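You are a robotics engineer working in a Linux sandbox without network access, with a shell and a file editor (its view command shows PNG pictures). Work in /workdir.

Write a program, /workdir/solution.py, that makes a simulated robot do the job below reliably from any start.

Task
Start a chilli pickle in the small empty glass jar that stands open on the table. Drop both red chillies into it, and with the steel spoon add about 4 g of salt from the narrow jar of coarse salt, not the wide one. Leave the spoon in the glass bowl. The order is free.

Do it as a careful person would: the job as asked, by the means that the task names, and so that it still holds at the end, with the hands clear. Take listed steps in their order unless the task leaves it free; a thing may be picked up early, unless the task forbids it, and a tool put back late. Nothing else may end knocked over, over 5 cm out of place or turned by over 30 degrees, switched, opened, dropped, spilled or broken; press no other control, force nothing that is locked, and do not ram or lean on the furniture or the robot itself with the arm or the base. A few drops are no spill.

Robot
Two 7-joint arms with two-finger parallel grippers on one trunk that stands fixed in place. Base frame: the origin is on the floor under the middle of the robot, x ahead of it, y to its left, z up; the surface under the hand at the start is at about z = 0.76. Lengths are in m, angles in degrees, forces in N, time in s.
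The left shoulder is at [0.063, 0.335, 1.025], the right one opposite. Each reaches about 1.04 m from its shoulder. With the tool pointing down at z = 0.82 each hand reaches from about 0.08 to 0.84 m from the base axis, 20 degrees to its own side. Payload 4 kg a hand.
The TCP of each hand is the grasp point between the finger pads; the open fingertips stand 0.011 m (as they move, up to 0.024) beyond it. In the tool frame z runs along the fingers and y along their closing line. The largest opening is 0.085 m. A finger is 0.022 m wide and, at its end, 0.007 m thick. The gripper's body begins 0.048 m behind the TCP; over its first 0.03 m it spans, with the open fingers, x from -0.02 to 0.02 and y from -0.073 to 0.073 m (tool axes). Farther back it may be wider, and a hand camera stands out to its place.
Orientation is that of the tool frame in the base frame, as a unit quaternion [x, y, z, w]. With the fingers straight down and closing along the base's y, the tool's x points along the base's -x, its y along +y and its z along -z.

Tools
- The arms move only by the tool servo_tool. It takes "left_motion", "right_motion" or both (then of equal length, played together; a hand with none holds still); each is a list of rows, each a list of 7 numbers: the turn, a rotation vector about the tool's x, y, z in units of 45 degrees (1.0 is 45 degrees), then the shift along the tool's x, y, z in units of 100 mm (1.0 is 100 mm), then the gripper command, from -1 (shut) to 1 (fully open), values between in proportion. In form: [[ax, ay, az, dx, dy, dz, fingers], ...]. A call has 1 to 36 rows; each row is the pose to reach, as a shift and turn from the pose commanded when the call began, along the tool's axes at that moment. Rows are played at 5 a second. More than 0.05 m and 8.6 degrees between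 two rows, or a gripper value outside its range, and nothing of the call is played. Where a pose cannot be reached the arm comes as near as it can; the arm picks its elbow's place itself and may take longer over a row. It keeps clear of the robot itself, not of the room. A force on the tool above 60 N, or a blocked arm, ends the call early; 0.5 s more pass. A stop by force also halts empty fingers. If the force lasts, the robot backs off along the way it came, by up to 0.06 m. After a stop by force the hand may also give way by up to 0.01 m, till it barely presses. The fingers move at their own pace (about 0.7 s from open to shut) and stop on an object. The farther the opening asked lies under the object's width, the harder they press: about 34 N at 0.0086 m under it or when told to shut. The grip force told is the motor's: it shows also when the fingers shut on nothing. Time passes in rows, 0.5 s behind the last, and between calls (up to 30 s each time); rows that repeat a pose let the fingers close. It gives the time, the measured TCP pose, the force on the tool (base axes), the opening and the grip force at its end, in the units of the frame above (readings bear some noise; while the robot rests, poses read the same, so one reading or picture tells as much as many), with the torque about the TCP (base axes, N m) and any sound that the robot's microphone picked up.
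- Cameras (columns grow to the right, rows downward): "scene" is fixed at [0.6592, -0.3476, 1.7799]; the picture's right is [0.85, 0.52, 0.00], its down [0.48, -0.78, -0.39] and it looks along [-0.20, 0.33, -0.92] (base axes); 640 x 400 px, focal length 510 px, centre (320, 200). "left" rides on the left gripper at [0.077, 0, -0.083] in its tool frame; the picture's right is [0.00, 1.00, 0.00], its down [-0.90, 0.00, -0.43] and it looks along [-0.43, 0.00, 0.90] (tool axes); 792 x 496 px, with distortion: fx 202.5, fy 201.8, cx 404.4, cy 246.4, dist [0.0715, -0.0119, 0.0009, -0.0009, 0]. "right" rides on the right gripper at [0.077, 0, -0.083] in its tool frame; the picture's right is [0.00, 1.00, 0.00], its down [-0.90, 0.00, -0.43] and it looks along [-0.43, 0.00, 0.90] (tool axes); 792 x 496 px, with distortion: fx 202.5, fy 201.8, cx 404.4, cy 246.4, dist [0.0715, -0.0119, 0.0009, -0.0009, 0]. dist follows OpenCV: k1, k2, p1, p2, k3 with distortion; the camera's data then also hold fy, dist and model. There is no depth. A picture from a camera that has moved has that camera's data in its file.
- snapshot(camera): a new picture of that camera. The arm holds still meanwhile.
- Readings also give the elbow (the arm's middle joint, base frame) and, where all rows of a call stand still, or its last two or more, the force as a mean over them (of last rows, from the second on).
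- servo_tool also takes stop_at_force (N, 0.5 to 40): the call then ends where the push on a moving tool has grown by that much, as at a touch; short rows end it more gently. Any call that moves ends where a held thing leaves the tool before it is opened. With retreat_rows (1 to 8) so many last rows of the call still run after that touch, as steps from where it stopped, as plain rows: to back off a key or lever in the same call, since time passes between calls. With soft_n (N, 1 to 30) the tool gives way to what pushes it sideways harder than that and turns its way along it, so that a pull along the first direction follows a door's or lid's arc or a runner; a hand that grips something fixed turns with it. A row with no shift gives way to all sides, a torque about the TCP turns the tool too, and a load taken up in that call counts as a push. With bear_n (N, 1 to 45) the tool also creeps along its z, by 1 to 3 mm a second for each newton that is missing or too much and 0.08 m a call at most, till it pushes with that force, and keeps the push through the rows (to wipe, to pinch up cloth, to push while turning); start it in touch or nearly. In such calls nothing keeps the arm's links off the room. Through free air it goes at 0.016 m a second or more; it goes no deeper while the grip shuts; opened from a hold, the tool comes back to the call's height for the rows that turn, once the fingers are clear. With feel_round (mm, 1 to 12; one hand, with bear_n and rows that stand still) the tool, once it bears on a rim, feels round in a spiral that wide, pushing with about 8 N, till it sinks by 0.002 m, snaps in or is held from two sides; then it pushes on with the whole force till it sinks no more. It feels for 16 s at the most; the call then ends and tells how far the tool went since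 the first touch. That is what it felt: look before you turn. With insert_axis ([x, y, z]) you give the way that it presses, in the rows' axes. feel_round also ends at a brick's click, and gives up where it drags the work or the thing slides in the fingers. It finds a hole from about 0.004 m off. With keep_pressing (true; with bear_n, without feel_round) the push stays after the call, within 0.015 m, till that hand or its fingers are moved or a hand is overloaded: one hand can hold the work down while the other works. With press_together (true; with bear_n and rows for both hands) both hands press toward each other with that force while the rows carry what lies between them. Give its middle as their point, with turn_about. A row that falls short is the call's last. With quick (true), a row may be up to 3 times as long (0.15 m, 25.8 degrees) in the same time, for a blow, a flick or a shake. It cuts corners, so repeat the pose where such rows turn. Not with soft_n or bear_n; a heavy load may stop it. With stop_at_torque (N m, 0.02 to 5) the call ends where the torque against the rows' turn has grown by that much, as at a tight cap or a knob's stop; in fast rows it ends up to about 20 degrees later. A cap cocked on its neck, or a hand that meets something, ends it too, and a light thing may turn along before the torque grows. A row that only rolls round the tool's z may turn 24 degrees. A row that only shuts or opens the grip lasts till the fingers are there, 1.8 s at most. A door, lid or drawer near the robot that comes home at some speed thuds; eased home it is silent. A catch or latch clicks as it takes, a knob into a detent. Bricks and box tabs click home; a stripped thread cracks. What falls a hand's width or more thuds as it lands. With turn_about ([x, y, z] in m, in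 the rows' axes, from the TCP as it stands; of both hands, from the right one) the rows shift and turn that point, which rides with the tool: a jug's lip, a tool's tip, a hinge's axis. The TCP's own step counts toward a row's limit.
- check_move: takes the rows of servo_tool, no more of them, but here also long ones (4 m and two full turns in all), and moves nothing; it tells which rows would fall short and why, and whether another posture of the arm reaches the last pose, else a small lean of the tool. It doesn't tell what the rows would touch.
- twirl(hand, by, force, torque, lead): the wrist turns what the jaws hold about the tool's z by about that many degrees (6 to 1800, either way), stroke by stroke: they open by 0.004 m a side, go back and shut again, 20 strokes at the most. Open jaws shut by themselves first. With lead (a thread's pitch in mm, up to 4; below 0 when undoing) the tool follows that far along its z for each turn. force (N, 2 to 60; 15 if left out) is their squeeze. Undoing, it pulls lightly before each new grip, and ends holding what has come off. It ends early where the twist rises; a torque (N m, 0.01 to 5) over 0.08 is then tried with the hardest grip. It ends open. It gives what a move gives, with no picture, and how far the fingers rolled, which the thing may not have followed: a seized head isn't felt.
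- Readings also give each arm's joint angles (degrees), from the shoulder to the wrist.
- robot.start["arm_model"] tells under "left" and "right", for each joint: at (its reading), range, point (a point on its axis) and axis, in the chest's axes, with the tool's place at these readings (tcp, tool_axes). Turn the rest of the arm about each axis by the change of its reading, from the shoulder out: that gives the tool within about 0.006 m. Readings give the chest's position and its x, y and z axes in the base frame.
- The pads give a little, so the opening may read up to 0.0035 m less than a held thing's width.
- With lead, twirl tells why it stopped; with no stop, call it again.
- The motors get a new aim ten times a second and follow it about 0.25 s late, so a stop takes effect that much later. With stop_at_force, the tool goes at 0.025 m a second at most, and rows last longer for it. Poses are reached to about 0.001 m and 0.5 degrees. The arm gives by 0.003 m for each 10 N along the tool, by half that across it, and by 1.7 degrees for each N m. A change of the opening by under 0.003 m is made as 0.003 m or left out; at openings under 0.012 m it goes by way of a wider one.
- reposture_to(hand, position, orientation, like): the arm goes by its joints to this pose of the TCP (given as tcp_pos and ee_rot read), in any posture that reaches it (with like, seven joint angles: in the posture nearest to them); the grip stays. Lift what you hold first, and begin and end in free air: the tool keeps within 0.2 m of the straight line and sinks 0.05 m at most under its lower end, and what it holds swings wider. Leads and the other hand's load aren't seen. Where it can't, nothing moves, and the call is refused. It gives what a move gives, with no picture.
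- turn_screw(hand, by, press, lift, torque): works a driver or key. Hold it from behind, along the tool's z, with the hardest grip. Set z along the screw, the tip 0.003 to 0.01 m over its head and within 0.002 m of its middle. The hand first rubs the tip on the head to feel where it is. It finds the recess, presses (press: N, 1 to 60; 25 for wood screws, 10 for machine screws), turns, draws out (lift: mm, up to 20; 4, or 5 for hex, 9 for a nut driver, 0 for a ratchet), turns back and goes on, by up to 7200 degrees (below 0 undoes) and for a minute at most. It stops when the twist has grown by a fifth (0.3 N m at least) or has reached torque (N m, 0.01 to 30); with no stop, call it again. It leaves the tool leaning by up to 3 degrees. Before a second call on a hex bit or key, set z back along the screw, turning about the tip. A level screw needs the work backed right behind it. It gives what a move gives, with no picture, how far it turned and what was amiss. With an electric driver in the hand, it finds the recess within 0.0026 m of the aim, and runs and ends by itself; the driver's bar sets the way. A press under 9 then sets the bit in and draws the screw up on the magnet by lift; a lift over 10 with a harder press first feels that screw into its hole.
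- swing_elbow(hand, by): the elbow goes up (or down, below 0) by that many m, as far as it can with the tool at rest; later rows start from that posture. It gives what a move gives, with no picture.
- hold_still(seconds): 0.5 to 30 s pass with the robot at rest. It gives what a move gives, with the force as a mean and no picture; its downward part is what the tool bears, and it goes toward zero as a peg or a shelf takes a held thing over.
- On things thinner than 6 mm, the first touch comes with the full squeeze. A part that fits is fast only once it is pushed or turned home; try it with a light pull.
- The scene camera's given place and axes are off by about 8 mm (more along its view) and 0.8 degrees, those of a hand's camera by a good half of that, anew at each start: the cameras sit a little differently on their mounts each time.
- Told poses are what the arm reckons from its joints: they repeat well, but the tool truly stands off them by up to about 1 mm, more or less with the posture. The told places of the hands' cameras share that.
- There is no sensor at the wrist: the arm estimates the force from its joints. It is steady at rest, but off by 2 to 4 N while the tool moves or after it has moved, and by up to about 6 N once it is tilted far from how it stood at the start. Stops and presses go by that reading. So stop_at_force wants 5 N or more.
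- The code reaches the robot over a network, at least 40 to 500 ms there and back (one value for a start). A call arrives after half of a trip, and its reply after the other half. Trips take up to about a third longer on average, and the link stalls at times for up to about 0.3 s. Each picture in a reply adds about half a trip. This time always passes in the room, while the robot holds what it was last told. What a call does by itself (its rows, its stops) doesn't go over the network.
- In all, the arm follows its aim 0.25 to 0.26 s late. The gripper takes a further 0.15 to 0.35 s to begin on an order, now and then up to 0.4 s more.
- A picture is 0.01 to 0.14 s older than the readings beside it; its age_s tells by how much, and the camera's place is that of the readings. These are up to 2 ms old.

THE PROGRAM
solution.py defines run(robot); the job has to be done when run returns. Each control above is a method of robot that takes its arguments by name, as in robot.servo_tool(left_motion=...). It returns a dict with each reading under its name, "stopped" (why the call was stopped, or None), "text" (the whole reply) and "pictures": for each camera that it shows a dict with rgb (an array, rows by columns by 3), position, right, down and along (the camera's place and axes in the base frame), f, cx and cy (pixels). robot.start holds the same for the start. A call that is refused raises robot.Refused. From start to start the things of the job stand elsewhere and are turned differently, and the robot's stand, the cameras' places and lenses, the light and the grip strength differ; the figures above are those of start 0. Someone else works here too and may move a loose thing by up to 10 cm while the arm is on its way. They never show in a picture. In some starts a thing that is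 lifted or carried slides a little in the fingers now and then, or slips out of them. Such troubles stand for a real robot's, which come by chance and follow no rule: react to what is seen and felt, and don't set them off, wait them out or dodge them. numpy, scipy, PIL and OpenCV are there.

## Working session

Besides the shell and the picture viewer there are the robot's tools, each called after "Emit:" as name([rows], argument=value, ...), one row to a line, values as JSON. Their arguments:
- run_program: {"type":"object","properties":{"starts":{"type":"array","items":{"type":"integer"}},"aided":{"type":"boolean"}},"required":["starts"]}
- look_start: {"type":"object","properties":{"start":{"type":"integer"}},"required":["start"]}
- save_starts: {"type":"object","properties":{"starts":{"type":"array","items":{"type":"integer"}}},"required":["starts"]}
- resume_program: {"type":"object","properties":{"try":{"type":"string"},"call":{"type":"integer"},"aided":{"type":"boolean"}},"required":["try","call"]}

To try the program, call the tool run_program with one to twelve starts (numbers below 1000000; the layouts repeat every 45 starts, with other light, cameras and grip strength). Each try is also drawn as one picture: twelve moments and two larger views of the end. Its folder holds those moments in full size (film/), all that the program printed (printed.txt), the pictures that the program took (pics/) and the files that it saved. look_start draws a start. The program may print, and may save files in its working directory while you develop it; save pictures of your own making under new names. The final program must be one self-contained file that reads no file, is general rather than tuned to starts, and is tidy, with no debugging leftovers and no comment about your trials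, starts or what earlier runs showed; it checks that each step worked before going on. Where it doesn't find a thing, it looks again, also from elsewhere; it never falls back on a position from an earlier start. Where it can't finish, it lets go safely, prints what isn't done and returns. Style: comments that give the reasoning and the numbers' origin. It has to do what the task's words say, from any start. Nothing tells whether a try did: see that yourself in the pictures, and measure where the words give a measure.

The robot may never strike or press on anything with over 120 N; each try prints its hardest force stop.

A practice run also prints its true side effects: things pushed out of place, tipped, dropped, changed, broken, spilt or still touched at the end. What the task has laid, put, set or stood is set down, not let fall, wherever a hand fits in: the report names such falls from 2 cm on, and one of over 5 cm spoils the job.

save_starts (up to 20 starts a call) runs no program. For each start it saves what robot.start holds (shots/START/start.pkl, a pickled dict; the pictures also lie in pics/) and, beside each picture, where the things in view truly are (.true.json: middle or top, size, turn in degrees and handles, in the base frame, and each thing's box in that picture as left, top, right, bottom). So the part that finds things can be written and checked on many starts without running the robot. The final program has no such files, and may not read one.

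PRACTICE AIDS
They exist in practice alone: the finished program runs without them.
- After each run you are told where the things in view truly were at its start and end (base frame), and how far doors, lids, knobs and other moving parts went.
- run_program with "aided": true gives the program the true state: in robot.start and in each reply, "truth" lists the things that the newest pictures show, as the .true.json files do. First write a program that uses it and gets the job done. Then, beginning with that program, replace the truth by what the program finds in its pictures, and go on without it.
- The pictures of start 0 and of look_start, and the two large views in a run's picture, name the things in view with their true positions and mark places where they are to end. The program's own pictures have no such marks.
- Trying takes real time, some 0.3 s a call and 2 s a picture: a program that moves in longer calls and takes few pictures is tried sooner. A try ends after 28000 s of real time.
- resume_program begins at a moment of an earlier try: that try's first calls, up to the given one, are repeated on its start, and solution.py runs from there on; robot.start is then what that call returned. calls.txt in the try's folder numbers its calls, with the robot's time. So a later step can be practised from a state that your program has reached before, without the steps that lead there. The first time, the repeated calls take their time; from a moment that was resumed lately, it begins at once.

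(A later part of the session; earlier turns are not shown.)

```bash
cd /workdir && ls -la . src dev exp && wc -l src/*.py
```

```text
.:
total 76
drwxr-xr-x 11 agent agent  4096 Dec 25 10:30 .
drwxr-xr-x 22 root  root   4096 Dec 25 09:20 ..
drwxr-xr-x  2 agent agent  4096 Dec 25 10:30 __pycache__
drwxr-xr-x  2 agent agent  4096 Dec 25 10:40 dev
drwxr-xr-x  2 agent agent  4096 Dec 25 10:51 exp
drwxr-xr-x  2 agent agent  4096 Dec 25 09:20 pics
drwxr-xr-x 14 agent agent  4096 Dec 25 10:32 runs
drwxr-xr-x 32 agent agent  4096 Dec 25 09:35 shots
-rw-r--r--  1 agent agent 27546 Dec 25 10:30 solution.py
drwxr-xr-x  2 agent agent  4096 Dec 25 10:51 src
drwxr-xr-x  3 agent agent  4096 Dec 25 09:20 start0
drwxr-xr-x  2 agent agent  4096 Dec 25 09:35 view

dev:
total 84
drwxr-xr-x  2 agent agent 4096 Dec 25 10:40 .
drwxr-xr-x 11 agent agent 4096 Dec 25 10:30 ..
-rw-r--r--  1 agent agent 5417 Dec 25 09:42 base.py
-rwxr-xr-x  1 agent agent  171 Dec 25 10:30 build.sh
-rw-r--r--  1 agent agent  379 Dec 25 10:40 cache_009_1.pkl
-rw-r--r--  1 agent agent  379 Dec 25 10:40 cache_009_18.pkl
-rw-r--r--  1 agent agent  379 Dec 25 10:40 cache_009_3.pkl
-rw-r--r--  1 agent agent  379 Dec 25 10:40 cache_009_4.pkl
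-rw-r--r--  1 agent agent  379 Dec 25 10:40 cache_009_5.pkl
-rw-r--r--  1 agent agent  379 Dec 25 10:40 cache_009_6.pkl
-rw-r--r--  1 agent agent 1012 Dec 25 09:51 cam.py
-rw-r--r--  1 agent agent  741 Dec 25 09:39 crop.py
-rw-r--r--  1 agent agent 2098 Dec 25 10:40 devlib.py
-rw-r--r--  1 agent agent 1616 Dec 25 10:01 exp1.py
-rw-r--r--  1 agent agent 1678 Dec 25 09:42 kin.py
-rw-r--r--  1 agent agent 2863 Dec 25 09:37 lib0.py
-rw-r--r--  1 agent agent 3517 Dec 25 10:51 mock.py
-rw-r--r--  1 agent agent  601 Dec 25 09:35 mont.py
-rw-r--r--  1 agent agent  379 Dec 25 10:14 mount2.pkl
-rw-r--r--  1 agent agent  286 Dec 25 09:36 truth.py

exp:
total 16
drwxr-xr-x  2 agent agent 4096 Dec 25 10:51 .
drwxr-xr-x 11 agent agent 4096 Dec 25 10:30 ..
-rw-r--r--  1 agent agent 3153 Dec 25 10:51 e10.py
-rw-r--r--  1 agent agent  534 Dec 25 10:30 survey.py

src:
total 80
drwxr-xr-x  2 agent agent  4096 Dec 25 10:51 .
drwxr-xr-x 11 agent agent  4096 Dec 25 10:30 ..
-rw-r--r--  1 agent agent  2651 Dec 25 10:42 10_geometry.py
-rw-r--r--  1 agent agent  8065 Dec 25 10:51 20_camera.py
-rw-r--r--  1 agent agent 17968 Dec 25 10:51 30_arms.py
-rw-r--r--  1 agent agent  5724 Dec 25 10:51 40_seeing.py
-rw-r--r--  1 agent agent  6204 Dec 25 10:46 45_spoon.py
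-rw-r--r--  1 agent agent  3118 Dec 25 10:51 47_jar.py
-rw-r--r--  1 agent agent 18366 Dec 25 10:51 60_job.py
   95 src/10_geometry.py
  174 src/20_camera.py
  315 src/30_arms.py
  102 src/40_seeing.py
  112 src/45_spoon.py
   58 src/47_jar.py
  351 src/60_job.py
 1207 total
```

```bash
cd /workdir && cat src/10_geometry.py src/20_camera.py src/30_arms.py
```

```text
import itertools

import cv2
import numpy as np
from scipy import ndimage
from scipy.optimize import least_squares, minimize
from scipy.spatial.transform import Rotation

UP = np.array([0.0, 0.0, 1.0])
HANDS = ("left", "right")
TABLE = 0.76


def unit(v):
    v = np.asarray(v, float)
    return v / np.linalg.norm(v)


def heading(azimuth, dip=0.0):
    """Unit vector at that azimuth, dip degrees below the level."""
    a, d = np.radians(azimuth), np.radians(dip)
    return np.array([np.cos(a) * np.cos(d), np.sin(a) * np.cos(d), -np.sin(d)])


def azimuth_of(v):
    return float(np.degrees(np.arctan2(v[1], v[0])))


def dip_of(v):
    return float(np.degrees(np.arcsin(np.clip(-unit(v)[2], -1, 1))))


def wrap(degrees):
    return (degrees + 180.0) % 360.0 - 180.0


def turn(axis, degrees):
    return Rotation.from_rotvec(unit(axis) * np.radians(degrees)).as_matrix()


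def axes(z, x):
    """Rotation whose third column is z and whose first is as near to x as can be."""
    z = unit(z)
    x = unit(np.asarray(x, float) - z * np.dot(x, z))
    return np.column_stack([x, np.cross(z, x), z])


def pose(position=(0, 0, 0), rotation=np.eye(3)):
    T = np.eye(4)
    T[:3, :3], T[:3, 3] = rotation, position
    return T


def inverse(T):
    return pose(-T[:3, :3].T @ T[:3, 3], T[:3, :3].T)


def carry(T, points):
    return np.asarray(points, float) @ T[:3, :3].T + T[:3, 3]


def shifted(T, by):
    return pose(T[:3, 3] + by, T[:3, :3])


def swung(T, point, axis, degrees):
    """T turned about the line through point."""
    R = turn(axis, degrees)
    return pose(point + R @ (T[:3, 3] - point), R @ T[:3, :3])


def gap(A, B):
    """Distance (m) and angle (degrees) between two poses."""
    cos = (np.trace(A[:3, :3].T @ B[:3, :3]) - 1) / 2
    return np.linalg.norm(A[:3, 3] - B[:3, 3]), np.degrees(np.arccos(np.clip(cos, -1, 1)))


def line(A, B, step=0.04, swing=7.5):
    """Poses from A (left out) to B, no more than step and swing apart."""
    distance, angle = gap(A, B)
    n = max(1, int(np.ceil(max(distance / step, angle / swing))))
    spin = Rotation.from_matrix(A[:3, :3].T @ B[:3, :3]).as_rotvec()
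    return [pose(A[:3, 3] + (B[:3, 3] - A[:3, 3]) * k / n,
                 A[:3, :3] @ Rotation.from_rotvec(spin * k / n).as_matrix()) for k in range(1, n + 1)]


def route(poses, step=0.04, swing=7.5):
    return [T for A, B in zip(poses, poses[1:]) for T in line(A, B, step, swing)]


def circle(centre, radius, normal=UP, n=72):
    R = axes(normal, [0.36, 0.8, 0.48])
    t = np.arange(n) * 2 * np.pi / n
    return np.asarray(centre) + radius * (np.outer(np.cos(t), R[:, 0]) + np.outer(np.sin(t), R[:, 1]))


# ---------------------------------------------------------------- cameras

class Picture:
    """One picture with its camera. mount (shift and rotation vector, camera axes) is the
    correction to the told place; all pictures of a camera share the same array."""

    def __init__(self, data, mount, name):
        self.name, self.mount, self.rgb = name, mount, np.ascontiguousarray(data["rgb"])
        told = np.column_stack([data["right"], data["down"], data["along"]])
        self.told = pose(data["position"], Rotation.from_matrix(told).as_matrix())
        self.focal = np.array([data["f"], data.get("fy", data["f"])])
        self.centre = np.array([data["cx"], data["cy"]]) - 0.5
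        self.dist = np.array(data.get("dist", np.zeros(5)), float)
        self.opening = 0.085

    def place(self, mount=None):
        m = self.mount if mount is None else mount
        return self.told @ pose(m[:3], Rotation.from_rotvec(m[3:]).as_matrix())

    @property
    def eye(self):
        return self.place()[:3, 3]

    def project(self, points):
        c = carry(inverse(self.place()), points)
        x, y = np.moveaxis(c[..., :2] / np.maximum(c[..., 2:], 1e-4), -1, 0)
        r = np.minimum(x * x + y * y, 6.0)      # beyond the corners the polynomial folds back
        k1, k2, p1, p2 = self.dist[:4]
        g = 1 + k1 * r + k2 * r * r
        return np.stack([x * g + 2 * p1 * x * y + p2 * (r + 2 * x * x),
                         y * g + 2 * p2 * x * y + p1 * (r + 2 * y * y)], -1) * self.focal + self.centre

    def bearings(self, pixels):
        """Lines of sight in the camera's own axes."""
        seen = ((np.asarray(pixels, float) - self.centre) / self.focal).reshape(-1, 1, 2)
        flat = cv2.undistortPointsIter(seen, np.eye(3), self.dist, None, None, (1, 20, 0))[:, 0]
        return np.column_stack([flat, np.ones(len(flat))])

    def on_level(self, pixels, z):
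        T = self.place()
        rays = self.bearings(pixels) @ T[:3, :3].T
        return T[:3, 3] + rays * ((z - T[2, 3]) / rays[:, 2])[:, None]

    def sample(self, image, points):
        pixels = self.project(points).astype(np.float32)
        count = pixels.size // 2
        flat = np.resize(pixels, (-(-count // 512), 512, 2))        # remap takes no very long rows
        values = cv2.remap(image, flat, None, cv2.INTER_LINEAR).reshape((-1,) + image.shape[2:])
        return values[:count].reshape(pixels.shape[:-1] + image.shape[2:])

    def free(self):
        """1 where the picture shows the room and not the camera's own gripper. The outline is
        that of the fingers and their links, drawn a little too large."""
        mask = np.ones(self.rgb.shape[:2], np.uint8)
        k = self.opening / 0.085
        side = np.array([[0, 500], [0, 375 + 35 * (1 - k)], [-4 + 72 * k, 352], [-4 + 66 * k, 268], [32 + 76 * k, 268],
                         [70 + 70 * k, 312], [125 + 90 * k, 325 + 15 * k], [400, 470], [400, 500]])
        side[:, 0] = np.maximum(side[:, 0], 0)
        for sign in (-1, 1):
            cv2.fillPoly(mask, [np.int32(side * [sign, 1] + [self.centre[0], 0])], 0)
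        return mask

    def shows(self, points):
        return self.sample(self.free().astype(np.float32), points) > 0.99

    def grain(self, points):
        """Size of a pixel at these points, on a level surface (mean of both directions)."""
        rays = np.asarray(points) - self.eye
        distance = np.linalg.norm(rays, axis=-1)
        return distance / self.focal[0] / np.sqrt(np.maximum(-rays[..., 2] / distance, 0.05))


class Grid:
    """Level raster in the base frame: rows run along x, columns along y."""

    def __init__(self, low, high, step):
        self.low, self.step = np.array(low[:2], float), step
        self.shape = tuple(int(round((b - a) / step)) + 1 for a, b in zip(low[:2], high[:2]))

    @classmethod
    def around(cls, centre, reach, step):
        return cls(np.array(centre[:2]) - reach, np.array(centre[:2]) + reach, step)

    def points(self, z):
        cells = np.moveaxis(np.indices(self.shape), 0, -1)
        return self.at(cells, z)

    def at(self, cells, z):
        xy = self.low + np.asarray(cells, float) * self.step
        return np.concatenate([xy, np.full(xy.shape[:-1] + (1,), z)], -1)

    def cell(self, points):
        return (np.asarray(points)[..., :2] - self.low) / self.step


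def blur(image, sigma):
    return cv2.GaussianBlur(image, (0, 0), sigma)


def peak(score):
    """Place of the highest value, to a fraction of a cell."""
    i, j = np.unravel_index(np.argmax(score), score.shape)
    place = np.array([i, j], float)
    if 0 < i < score.shape[0] - 1 and 0 < j < score.shape[1] - 1:
        for k, (a, b, c) in enumerate((score[i - 1:i + 2, j], score[i, j - 1:j + 2])):
            place[k] += 0.5 * (a - c) / min(a - 2 * b + c, -1e-9)
    return place, float(score[i, j])


def cloth_matches(a, b, reach):
    """Spots of the tablecloth seen in both pictures, as lines of sight in each. reach (cells)
    stays under half of the pattern's 4 cm repeat."""
    grid = Grid((0.15, -0.7), (1.25, 0.7), 0.002)
    points = grid.points(TABLE)
    grains = [p.grain(points) for p in (a, b)]
    usable = a.shows(points) & b.shows(points) & (np.maximum(*grains) < 0.0045)
    half = 13
    usable = cv2.erode(usable.astype(np.uint8), np.ones((2 * half + 7,) * 2, np.uint8), borderValue=0)
    usable[:half + reach + 1] = usable[-half - reach - 1:] = 0
    usable[:, :half + reach + 1] = usable[:, -half - reach - 1:] = 0
    if not usable.any():
        return None
    flat = [blur(p.sample(np.log(p.rgb[..., 1].astype(np.float32) + 12), points), 0.9) for p in (a, b)]
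    flat = [f - blur(f, 6) for f in flat]
    corners = cv2.goodFeaturesToTrack(flat[0], 150, 0.02, 12, mask=usable, blockSize=13)
    found = []
    for j, i in [] if corners is None else corners[:, 0].astype(int):
        w = half + reach
        score = cv2.matchTemplate(flat[1][i - w:i + w + 1, j - w:j + w + 1],
                                  flat[0][i - half:i + half + 1, j - half:j + half + 1], cv2.TM_CCOEFF_NORMED)
        place, best = peak(score)
        if best > 0.75 and np.abs(place - reach).max() < reach - 0.5:
            found.append([i, j, i + place[0] - reach, j + place[1] - reach, np.hypot(grains[0][i, j], grains[1][i, j])])
    if len(found) < 8:
        return None
    found = np.array(found)
    return (a, b, a.bearings(a.project(grid.at(found[:, :2], TABLE))),
            b.bearings(b.project(grid.at(found[:, 2:4], TABLE))), found[:, 4])


def calibrate(pictures, mounts):
    """Finds how each camera sits on its mount: with the right mounts, a spot of the cloth lies
    at the same place in all pictures. The priors are the told errors of the cameras. Returns the
    number of spots that agree."""
    names = sorted({p.name for p in pictures})
    spread = np.tile([0.003, 0.003, 0.006, 0.006, 0.006, 0.006], len(names))

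    def misfit(x, pairs):
        trial = dict(zip(names, (x * spread).reshape(-1, 6)))
        parts = [x]
        for a, b, seen_a, seen_b, size in pairs:
            spots = []
            for p, seen in ((a, seen_a), (b, seen_b)):
                T = p.place(trial[p.name])
                rays = seen @ T[:3, :3].T
                spots.append(T[:2, 3] + rays[:, :2] * ((TABLE - T[2, 3]) / rays[:, 2:]))
            error = (spots[0] - spots[1]) / (0.3 * size[:, None] + 0.0003)
            parts.append((error / (1 + np.sum(error ** 2, 1, keepdims=True) / 4) ** 0.35).ravel())
        return np.concatenate(parts)

    x = np.concatenate([mounts[n] for n in names]) / spread
    agreeing = 0
    for reach in (10, 4):
        pairs = [m for a, b in itertools.combinations(pictures, 2) for m in [cloth_matches(a, b, reach)] if m]
        if not pairs:
            break
        fit = least_squares(misfit, x, args=(pairs,), max_nfev=25)
        x = fit.x
        for n, m in zip(names, (x * spread).reshape(-1, 6)):
            mounts[n][:] = m
        agreeing = int(np.sum(np.hypot(*fit.fun[len(x):].reshape(-1, 2).T) < 1.2))
    return agreeing


# ---------------------------------------------------------------- the arms and what is in their way

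class Arm:
    """Kinematics of one arm from the told model. Every method works on a batch of postures."""

    def __init__(self, start, hand):
        model, chest = start["arm_model"][hand], np.array(start["chest position"])
        self.zero, self.limits = np.radians(model["at"]), np.radians(model["range"])
        self.points = np.array(model["point"]) + chest
        self.axes = np.array([unit(a) for a in model["axis"]])
        self.shoulder = self.points[1]
        self.tool = pose(np.array(model["tcp"]) + chest,
                         Rotation.from_matrix(np.array(model["tool_axes"]).T).as_matrix())
        self.twists = np.zeros((7, 4, 4))
        for twist, axis, point in zip(self.twists, self.axes, self.points):
            twist[:3, :3] = np.cross(axis, np.eye(3)).T
            twist[:3, 3] = -np.cross(axis, point)

    def forward(self, q):
        """Tool pose, and a point and the direction of each joint axis."""
        t = (q - self.zero)[..., None, None]
        links = np.eye(4) + np.sin(t) * self.twists + (1 - np.cos(t)) * (self.twists @ self.twists)
        for i in range(1, 7):
            links[..., i, :, :] = links[..., i - 1, :, :] @ links[..., i, :, :]
        R = links[..., :3, :3]
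        return (links[..., 6, :, :] @ self.tool, (R @ self.points[..., None])[..., 0] + links[..., :3, 3],
                (R @ self.axes[..., None])[..., 0])

    def approach(self, q, goal, rounds, frozen=()):
        """Least joint motion toward the goals, which is also how the robot follows its rows.
        Returns the postures and how far they fall short (m; a radian counts as 0.3 m)."""
        for k in range(rounds + 1):
            T, points, directions = self.forward(q)
            spin = Rotation.from_matrix(goal[:, :3, :3] @ T[:, :3, :3].transpose(0, 2, 1)).as_rotvec()
            error = np.hstack([goal[:, :3, 3] - T[:, :3, 3], 0.3 * spin])
            if k == rounds:
                return q, np.linalg.norm(error, axis=1)
            J = np.concatenate([np.cross(directions, T[:, None, :3, 3] - points), 0.3 * directions], 2)
            J[:, list(frozen)] = 0
            step = (J @ np.linalg.solve(J.transpose(0, 2, 1) @ J + 1e-4 * np.eye(6), error[..., None]))[..., 0]
            step *= np.minimum(1, 0.4 / (np.abs(step).max(1, keepdims=True) + 1e-9))
            q = np.clip(q + step, *self.limits.T)

    def follow(self, q, paths):
        """Postures and shortfalls along paths of tool poses; short paths wait at their end."""
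        postures, shortfalls = [], []
        for k in range(max(map(len, paths))):
            q, short = self.approach(q, np.array([p[min(k, len(p) - 1)] for p in paths]), 3)
            postures.append(q)
            shortfalls.append(short)
        return np.stack(postures, 1), np.stack(shortfalls, 1)

    def upright(self, goals):
        """For each goal the two postures with the elbow on top: wrist bent one way or the other."""
        goals = np.repeat(np.array(goals), 2, 0)
        upper, fore, hand = 0.421, 0.314, 0.31          # link lengths, from the told model
        wrist = goals[:, :3, 3] - hand * goals[:, :3, 2] - self.shoulder
        span = np.clip(np.linalg.norm(wrist, axis=1), 0.25, 0.73)
        q = np.zeros((len(goals), 7))
        q[:, 0] = -np.arctan2(wrist[:, 1], wrist[:, 0])
        q[:, 1] = (np.arctan2(np.hypot(wrist[:, 0], wrist[:, 1]), wrist[:, 2])
                   - np.arccos((upper ** 2 + span ** 2 - fore ** 2) / (2 * upper * span)))
        q[:, 3] = np.arccos((span ** 2 - upper ** 2 - fore ** 2) / (2 * upper * fore))
        # The three wrist joints are Euler angles about their axes as they stand at zero.
        T, _, directions = self.forward(q)
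        z, y = directions[:, 4], directions[:, 5]
        y = y - z * np.sum(y * z, 1, keepdims=True)
        B = np.stack([np.cross(y, z), y, z], 2)
        rest = B.transpose(0, 2, 1) @ goals[:, :3, :3] @ T[:, :3, :3].transpose(0, 2, 1) @ B
        side = np.tile([1.0, -1.0], len(goals) // 2)
        q[:, 4] = np.arctan2(side * rest[:, 1, 2], side * rest[:, 0, 2])
        q[:, 5] = side * np.arccos(np.clip(rest[:, 2, 2], -1, 1))
        q[:, 6] = np.arctan2(side * rest[:, 2, 1], -side * rest[:, 2, 0]) * np.sign(np.sum(z * directions[:, 6], 1))
        return self.approach(np.clip(q, *self.limits.T), goals, 6)[0]

    def strain(self, q):
        """Cost of a posture: joints near their ends, the arm nearly stretched, the elbow swung aside."""
        room = np.degrees(np.minimum(q - self.limits[:, 0], self.limits[:, 1] - q))
        stretched = np.maximum(0, 30 - np.degrees(q[..., 3])) / 20
        return np.sum((np.maximum(0, 14 - room) / 8) ** 2, -1) + stretched ** 2 + (q[..., 2] / 1.3) ** 2

    def balls(self, q, opening, load):
        """The arm, the hand and its load as balls (x, y, z, radius). The hand's are measured from
        side views: fingers, knuckles, body, the camera, the boxes beside and behind it."""
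        half = opening / 2
        hand = [(0, s * y, z, r) for s in (-1, 1) for y, z, r in
                ((half + 0.004, 0.005, 0.011), (half + 0.012, -0.02, 0.014), (0.03 + 0.55 * half, -0.055, 0.02))]
        hand += [(0, 0, -0.078, 0.028), (0, 0, -0.125, 0.039), (0, 0, -0.18, 0.038), (0, 0, -0.24, 0.041),
                 (0.082, 0, -0.097, 0.026), (-0.04, 0, -0.098, 0.022),
                 (0.065, 0.025, -0.152, 0.027), (0.065, -0.025, -0.152, 0.027)]
        hand = np.array(hand + list(load))
        T, points, _ = self.forward(q)
        centres = hand[:, :3] @ np.swapaxes(T[..., :3, :3], -1, -2) + T[..., None, :3, 3]
        shoulder, elbow, wrist = (points[..., i:i + 1, :] for i in (1, 3, 5))
        share = np.array([[0.25], [0.5], [0.75], [1.0]])
        centres = np.concatenate([centres, elbow + share * (wrist - elbow), shoulder + share * (elbow - shoulder)], -2)
        radii = np.concatenate([hand[:, 3], [0.05, 0.05, 0.05, 0.056, 0.055, 0.055, 0.055, 0.062]])
        return np.concatenate([centres, np.broadcast_to(radii[:, None], centres.shape[:-1] + (1,))], -1)


class Room:
    """What stands on the table: a height map of everything that hides the cloth, and the glass
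    things, which hide nothing, as upright cylinders (x, y, radius, top)."""
    UNSEEN = TABLE + 0.125      # where the cloth was not seen, something as tall as the jars may stand

    def __init__(self):
        self.grid = Grid((0.1, -0.8), (1.3, 0.8), 0.005)
        self.heights = np.full(self.grid.shape, self.UNSEEN)
        self.glass = {}

    def survey(self, pictures):
        """Where two pictures show the same piece of cloth, both lines of sight to it are free.
        The map holds the highest point that no such line passes through."""
        fine = Grid((0.1, -0.8), (1.3, 0.8), 0.0025)
        points = fine.points(TABLE)
        flats, usable = [], []
        for p in pictures:
            flat = blur(p.sample(np.log(p.rgb[..., 1].astype(np.float32) + 12), points), 1.3)
            flats.append(flat - blur(flat, 5))
            usable.append(p.shows(points) & (p.grain(points) < 0.006))
        cloth = np.zeros((len(pictures),) + fine.shape, np.float32)
        for a, b in itertools.combinations(range(len(pictures)), 2):
            alike = 2 * blur(flats[a] * flats[b], 3) / (blur(flats[a] ** 2 + flats[b] ** 2, 3) + 0.0004)
            same = cv2.morphologyEx(np.uint8((alike > 0.75) & usable[a] & usable[b]), cv2.MORPH_OPEN, np.ones((7, 7)))
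            cloth[[a, b]] += same
        levels = np.arange(TABLE + 0.01, self.UNSEEN, 0.01)
        solid = np.ones((len(levels),) + self.grid.shape, bool)
        for layer, z in zip(solid, levels):
            for p, seen in zip(pictures, cloth):
                cells = fine.cell(p.eye + (self.grid.points(z) - p.eye) * (p.eye[2] - TABLE) / (p.eye[2] - z))
                layer &= cv2.remap(seen, np.float32(cells[..., 1]), np.float32(cells[..., 0]), cv2.INTER_NEAREST) == 0
        parts = ndimage.label(ndimage.binary_opening(solid, np.ones((1, 3, 3))))[0]
        standing = np.isin(parts, parts[0][parts[0] > 0])       # what floats was only hidden
        self.heights = np.max(np.where(standing, levels[:, None, None] + 0.005, TABLE), 0)

    def clear(self, centre, radius):
        self.heights[np.linalg.norm(self.grid.points(0)[..., :2] - centre[:2], axis=-1) < radius] = TABLE

    def height(self, points):
        cells = np.rint(self.grid.cell(points)).astype(int)
        return self.heights[tuple(np.clip(cells[..., k], 0, self.grid.shape[k] - 1) for k in (0, 1))]

    def crowding(self, balls, margin, skip=()):
        """How deep (m) the balls, grown by margin, reach into things, at the worst."""
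        centres, radii = balls[..., :3], balls[..., 3] + margin
        worst = np.zeros(radii.shape)
        low = centres[..., 2] - radii < self.UNSEEN
        c, r = centres[low], radii[low]
        deep = np.zeros(len(r))
        underside = np.vstack([-UP, circle(-0.55 * UP, 0.83, n=8)])
        for direction in underside:
            points = c + r[:, None] * direction
            top = self.height(points)
            deep = np.maximum(deep, np.where(top > TABLE, top, TABLE - margin - 0.006) - points[:, 2])
        deep = np.minimum(deep, 0.012)          # the map is coarse and errs on the tall side
        for name, (x, y, radius, top) in self.glass.items():
            if name not in skip:
                outside = np.hypot(c[:, 0] - x, c[:, 1] - y) - radius
                above = c[:, 2] - top
                away = np.where(np.maximum(outside, above) > 0,
                                np.hypot(np.maximum(outside, 0), np.maximum(above, 0)), np.maximum(outside, above))
                deep = np.maximum(deep, r - away)
        worst[low] = deep
        return worst


class GiveUp(Exception):
    """A step cannot be done; the text says why."""


class Hands:
    """The robot: its readings, its pictures, and moves that are checked against the model first."""

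    def __init__(self, robot):
        self.robot, self.now = robot, robot.start
        self.arms = {h: Arm(robot.start, h) for h in HANDS}
        self.aim = {h: self.tool(h) for h in HANDS}
        self.grip = {h: 1.0 for h in HANDS}
        self.load = {h: [] for h in HANDS}
        self.mounts = {name: np.zeros(6) for name in HANDS}
        self.room = Room()

    def tool(self, hand):
        return pose(self.now[hand + "_tcp_pos"], Rotation.from_quat(self.now[hand + "_ee_rot"]).as_matrix())

    def joints(self, hand):
        return np.radians(self.now[hand + "_joint angles"])

    def opening(self, hand):
        return self.now[hand + "_gripper_width"]

    def picture(self, camera, reply=None):
        reply = reply or self.robot.snapshot(camera=camera)
        picture = Picture(reply["pictures"][camera], self.mounts[camera], camera)
        picture.opening, picture.tool = self.opening(camera), self.tool(camera)
        return picture

    def play(self, hand, path, opening=None, **options):
        """Runs the tool through these poses. Returns whether it got to the last one."""
        if opening is not None:
            self.grip[hand] = float(np.clip(opening / 0.0425 - 1, -1, 1))
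        for first in range(0, len(path), 36):
            part = path[first:first + 36]
            steps = [inverse(self.aim[hand]) @ T for T in part]
            rows = [[*map(float, Rotation.from_matrix(S[:3, :3]).as_rotvec() / (np.pi / 4)),
                     *map(float, S[:3, 3] / 0.1), self.grip[hand]] for S in steps]
            self.now = self.robot.servo_tool(**{hand + "_motion": rows}, **options)
            distance, angle = gap(part[-1], self.tool(hand))
            # Rows count from the commanded pose, which becomes the measured one after a stop.
            reached = not self.now["stopped"] and distance < 0.005 and angle < 2.5
            self.aim[hand] = part[-1] if reached else self.tool(hand)
            if not reached:
                return False
        return True

    def move(self, hand, *poses, step=0.04, swing=7.5, **options):
        return self.play(hand, route([self.aim[hand], *poses], step, swing), **options)

    def fingers(self, hand, opening):
        """A row that only works the fingers lasts till they are there."""
        self.play(hand, [self.aim[hand]], opening)
        return self.opening(hand)

    def costs(self, hand, postures, shortfalls, opening, skip):
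        """One number for each way through these postures; over 100 it must not be taken."""
        arm, other = self.arms[hand], HANDS[1 - HANDS.index(hand)]
        balls = arm.balls(postures, opening, self.load[hand])
        fixed = self.arms[other].balls(self.joints(other), self.opening(other), self.load[other])
        if other in skip:
            fixed = fixed[:0]
        # The arms' own posts and the mast between them, as seen in the scene picture.
        posts = [(x, y, z, 0.05) for x, y in ((0.06, 0.33), (0.06, -0.33), (-0.02, 0)) for z in (0.8, 0.88, 0.96)]
        fixed = np.vstack([fixed, posts, [(-0.02, 0, z, 0.04) for z in np.arange(1.04, 1.6, 0.08)]])
        moving = balls[..., :-4, :]
        flat = moving.reshape(-1, 4)
        apart = np.sqrt(np.maximum(np.sum(flat[:, :3] ** 2, 1)[:, None] + np.sum(fixed[:, :3] ** 2, 1)
                                   - 2 * flat[:, :3] @ fixed[:, :3].T, 0)) - flat[:, 3:] - fixed[:, 3]
        apart = apart.min(1).reshape(len(postures), -1).min(1)
        deep = self.room.crowding(balls, 0.012, skip).max(1)
        jerk = np.degrees(np.abs(np.diff(postures, axis=1, prepend=postures[:, :1]))).max((1, 2))
        return (arm.strain(postures).max(1) + arm.strain(postures[:, -1]) + 1000 * (shortfalls.max(1) > 0.003)
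                + np.sum((deep / 0.003) ** 2, 1) + 200 * (deep.max(1) > 0.0121)
                + (np.maximum(0, 0.02 - apart) / 0.003) ** 2 + (np.maximum(0, jerk - 18) / 10) ** 2)

    def rank(self, hand, options, opening=None, skip=()):
        """options are (penalty, key poses). Tries each from the elbow-up postures at its first pose;
        returns (cost, index, posture) of those that can be done, best first."""
        arm = self.arms[hand]
        starts = arm.upright([keys[0] for _, keys in options])
        paths = [[keys[0]] + route(keys, 0.04, 12) for _, keys in options for _ in range(2)]
        cost = self.costs(hand, *arm.follow(starts, paths), opening or self.opening(hand), skip)
        total = cost + np.repeat([penalty for penalty, _ in options], 2)
        return [(total[k], k // 2, starts[k]) for k in np.argsort(total) if cost[k] < 100]

    def reach(self, hand, options, opening=None, skip=(), steady=False, step=0.045, swing=8.0):
        """Brings the tool to the first pose of the best option and returns that option's index.
        Ways there are straight or by the joints, and arched more or less; steady allows only
        straight ones, which keep a load level."""
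        arm, here, q = self.arms[hand], self.aim[hand], self.joints(hand)
        width = opening or self.opening(hand)
        ranked = self.rank(hand, options, opening, skip)[:8]
        if not ranked:
            raise GiveUp("the %s hand has no clear way to the place" % hand)
        ways = []
        for _, index, goal in ranked:
            first = options[index][1][0]
            shapes = [line(here, first, 0.02, 4)]
            if not steady:
                shapes.append(list(arm.forward(np.linspace(q, goal, 40)[1:-1])[0]) + [first])
            for shape, arch in itertools.product(shapes, (0, 0.06, 0.13)):
                rise = arch * np.minimum(1, 5 * np.minimum(s := np.linspace(0, 1, len(shape) + 1)[1:], 1 - s))
                way = thin([here] + [shifted(T, UP * z) for T, z in zip(shape, rise)], step, swing)
                ways.append((index, way))
        postures, shortfalls = arm.follow(np.tile(q, (len(ways), 1)),
                                          [way + route(options[i][1], 0.04, 12) for i, way in ways])
        cost = self.costs(hand, postures, shortfalls, width, skip)
        total = cost + [options[i][0] + 0.03 * len(way) for i, way in ways] + 1000 * (cost >= 100)
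        best = int(np.argmin(total))
        if steady or total[best] < ranked[0][0] + 6:
            if cost[best] >= 100 or not self.play(hand, ways[best][1], opening):
                raise GiveUp("the %s hand did not get through" % hand)
            return ways[best][0]
        self.change_posture(hand, options[ranked[0][1]][1][0], ranked[0][2], opening)
        return ranked[0][1]

    def change_posture(self, hand, target, goal, opening):
        """Goes by the joints, high above everything, where following the tool ends in a bad posture."""
        arm = self.arms[hand]
        lift = UP * max(0, 1.05 - self.aim[hand][2, 3])
        if lift[2] > 0.01:
            self.move(hand, shifted(self.aim[hand], lift))
        high = shifted(target, UP * max(0, 1.05 - target[2, 3]))
        like = arm.follow(goal[None], [line(target, high)])[0][0, -1]
        try:
            self.now = self.robot.reposture_to(
                hand=hand, position=high[:3, 3].tolist(), like=np.degrees(like).tolist(),
                orientation=Rotation.from_matrix(high[:3, :3]).as_quat().tolist())
        except self.robot.Refused as refusal:
            raise GiveUp("the %s arm cannot change its posture (%s)" % (hand, refusal))
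        self.aim[hand] = self.tool(hand)
        if not self.move(hand, target, opening=opening):
            raise GiveUp("the %s hand did not get through" % hand)


def thin(poses, step, swing):
    """As few rows as step and swing allow along these poses (the first is left out)."""
    fine = route(poses, step / 4, swing / 4)
    rows, last = [], poses[0]
    for T, following in zip(fine, fine[1:]):
        distance, angle = gap(last, following)
        if distance > step or angle > swing:
            rows.append(last := T)
    return rows + [poses[-1]]
```

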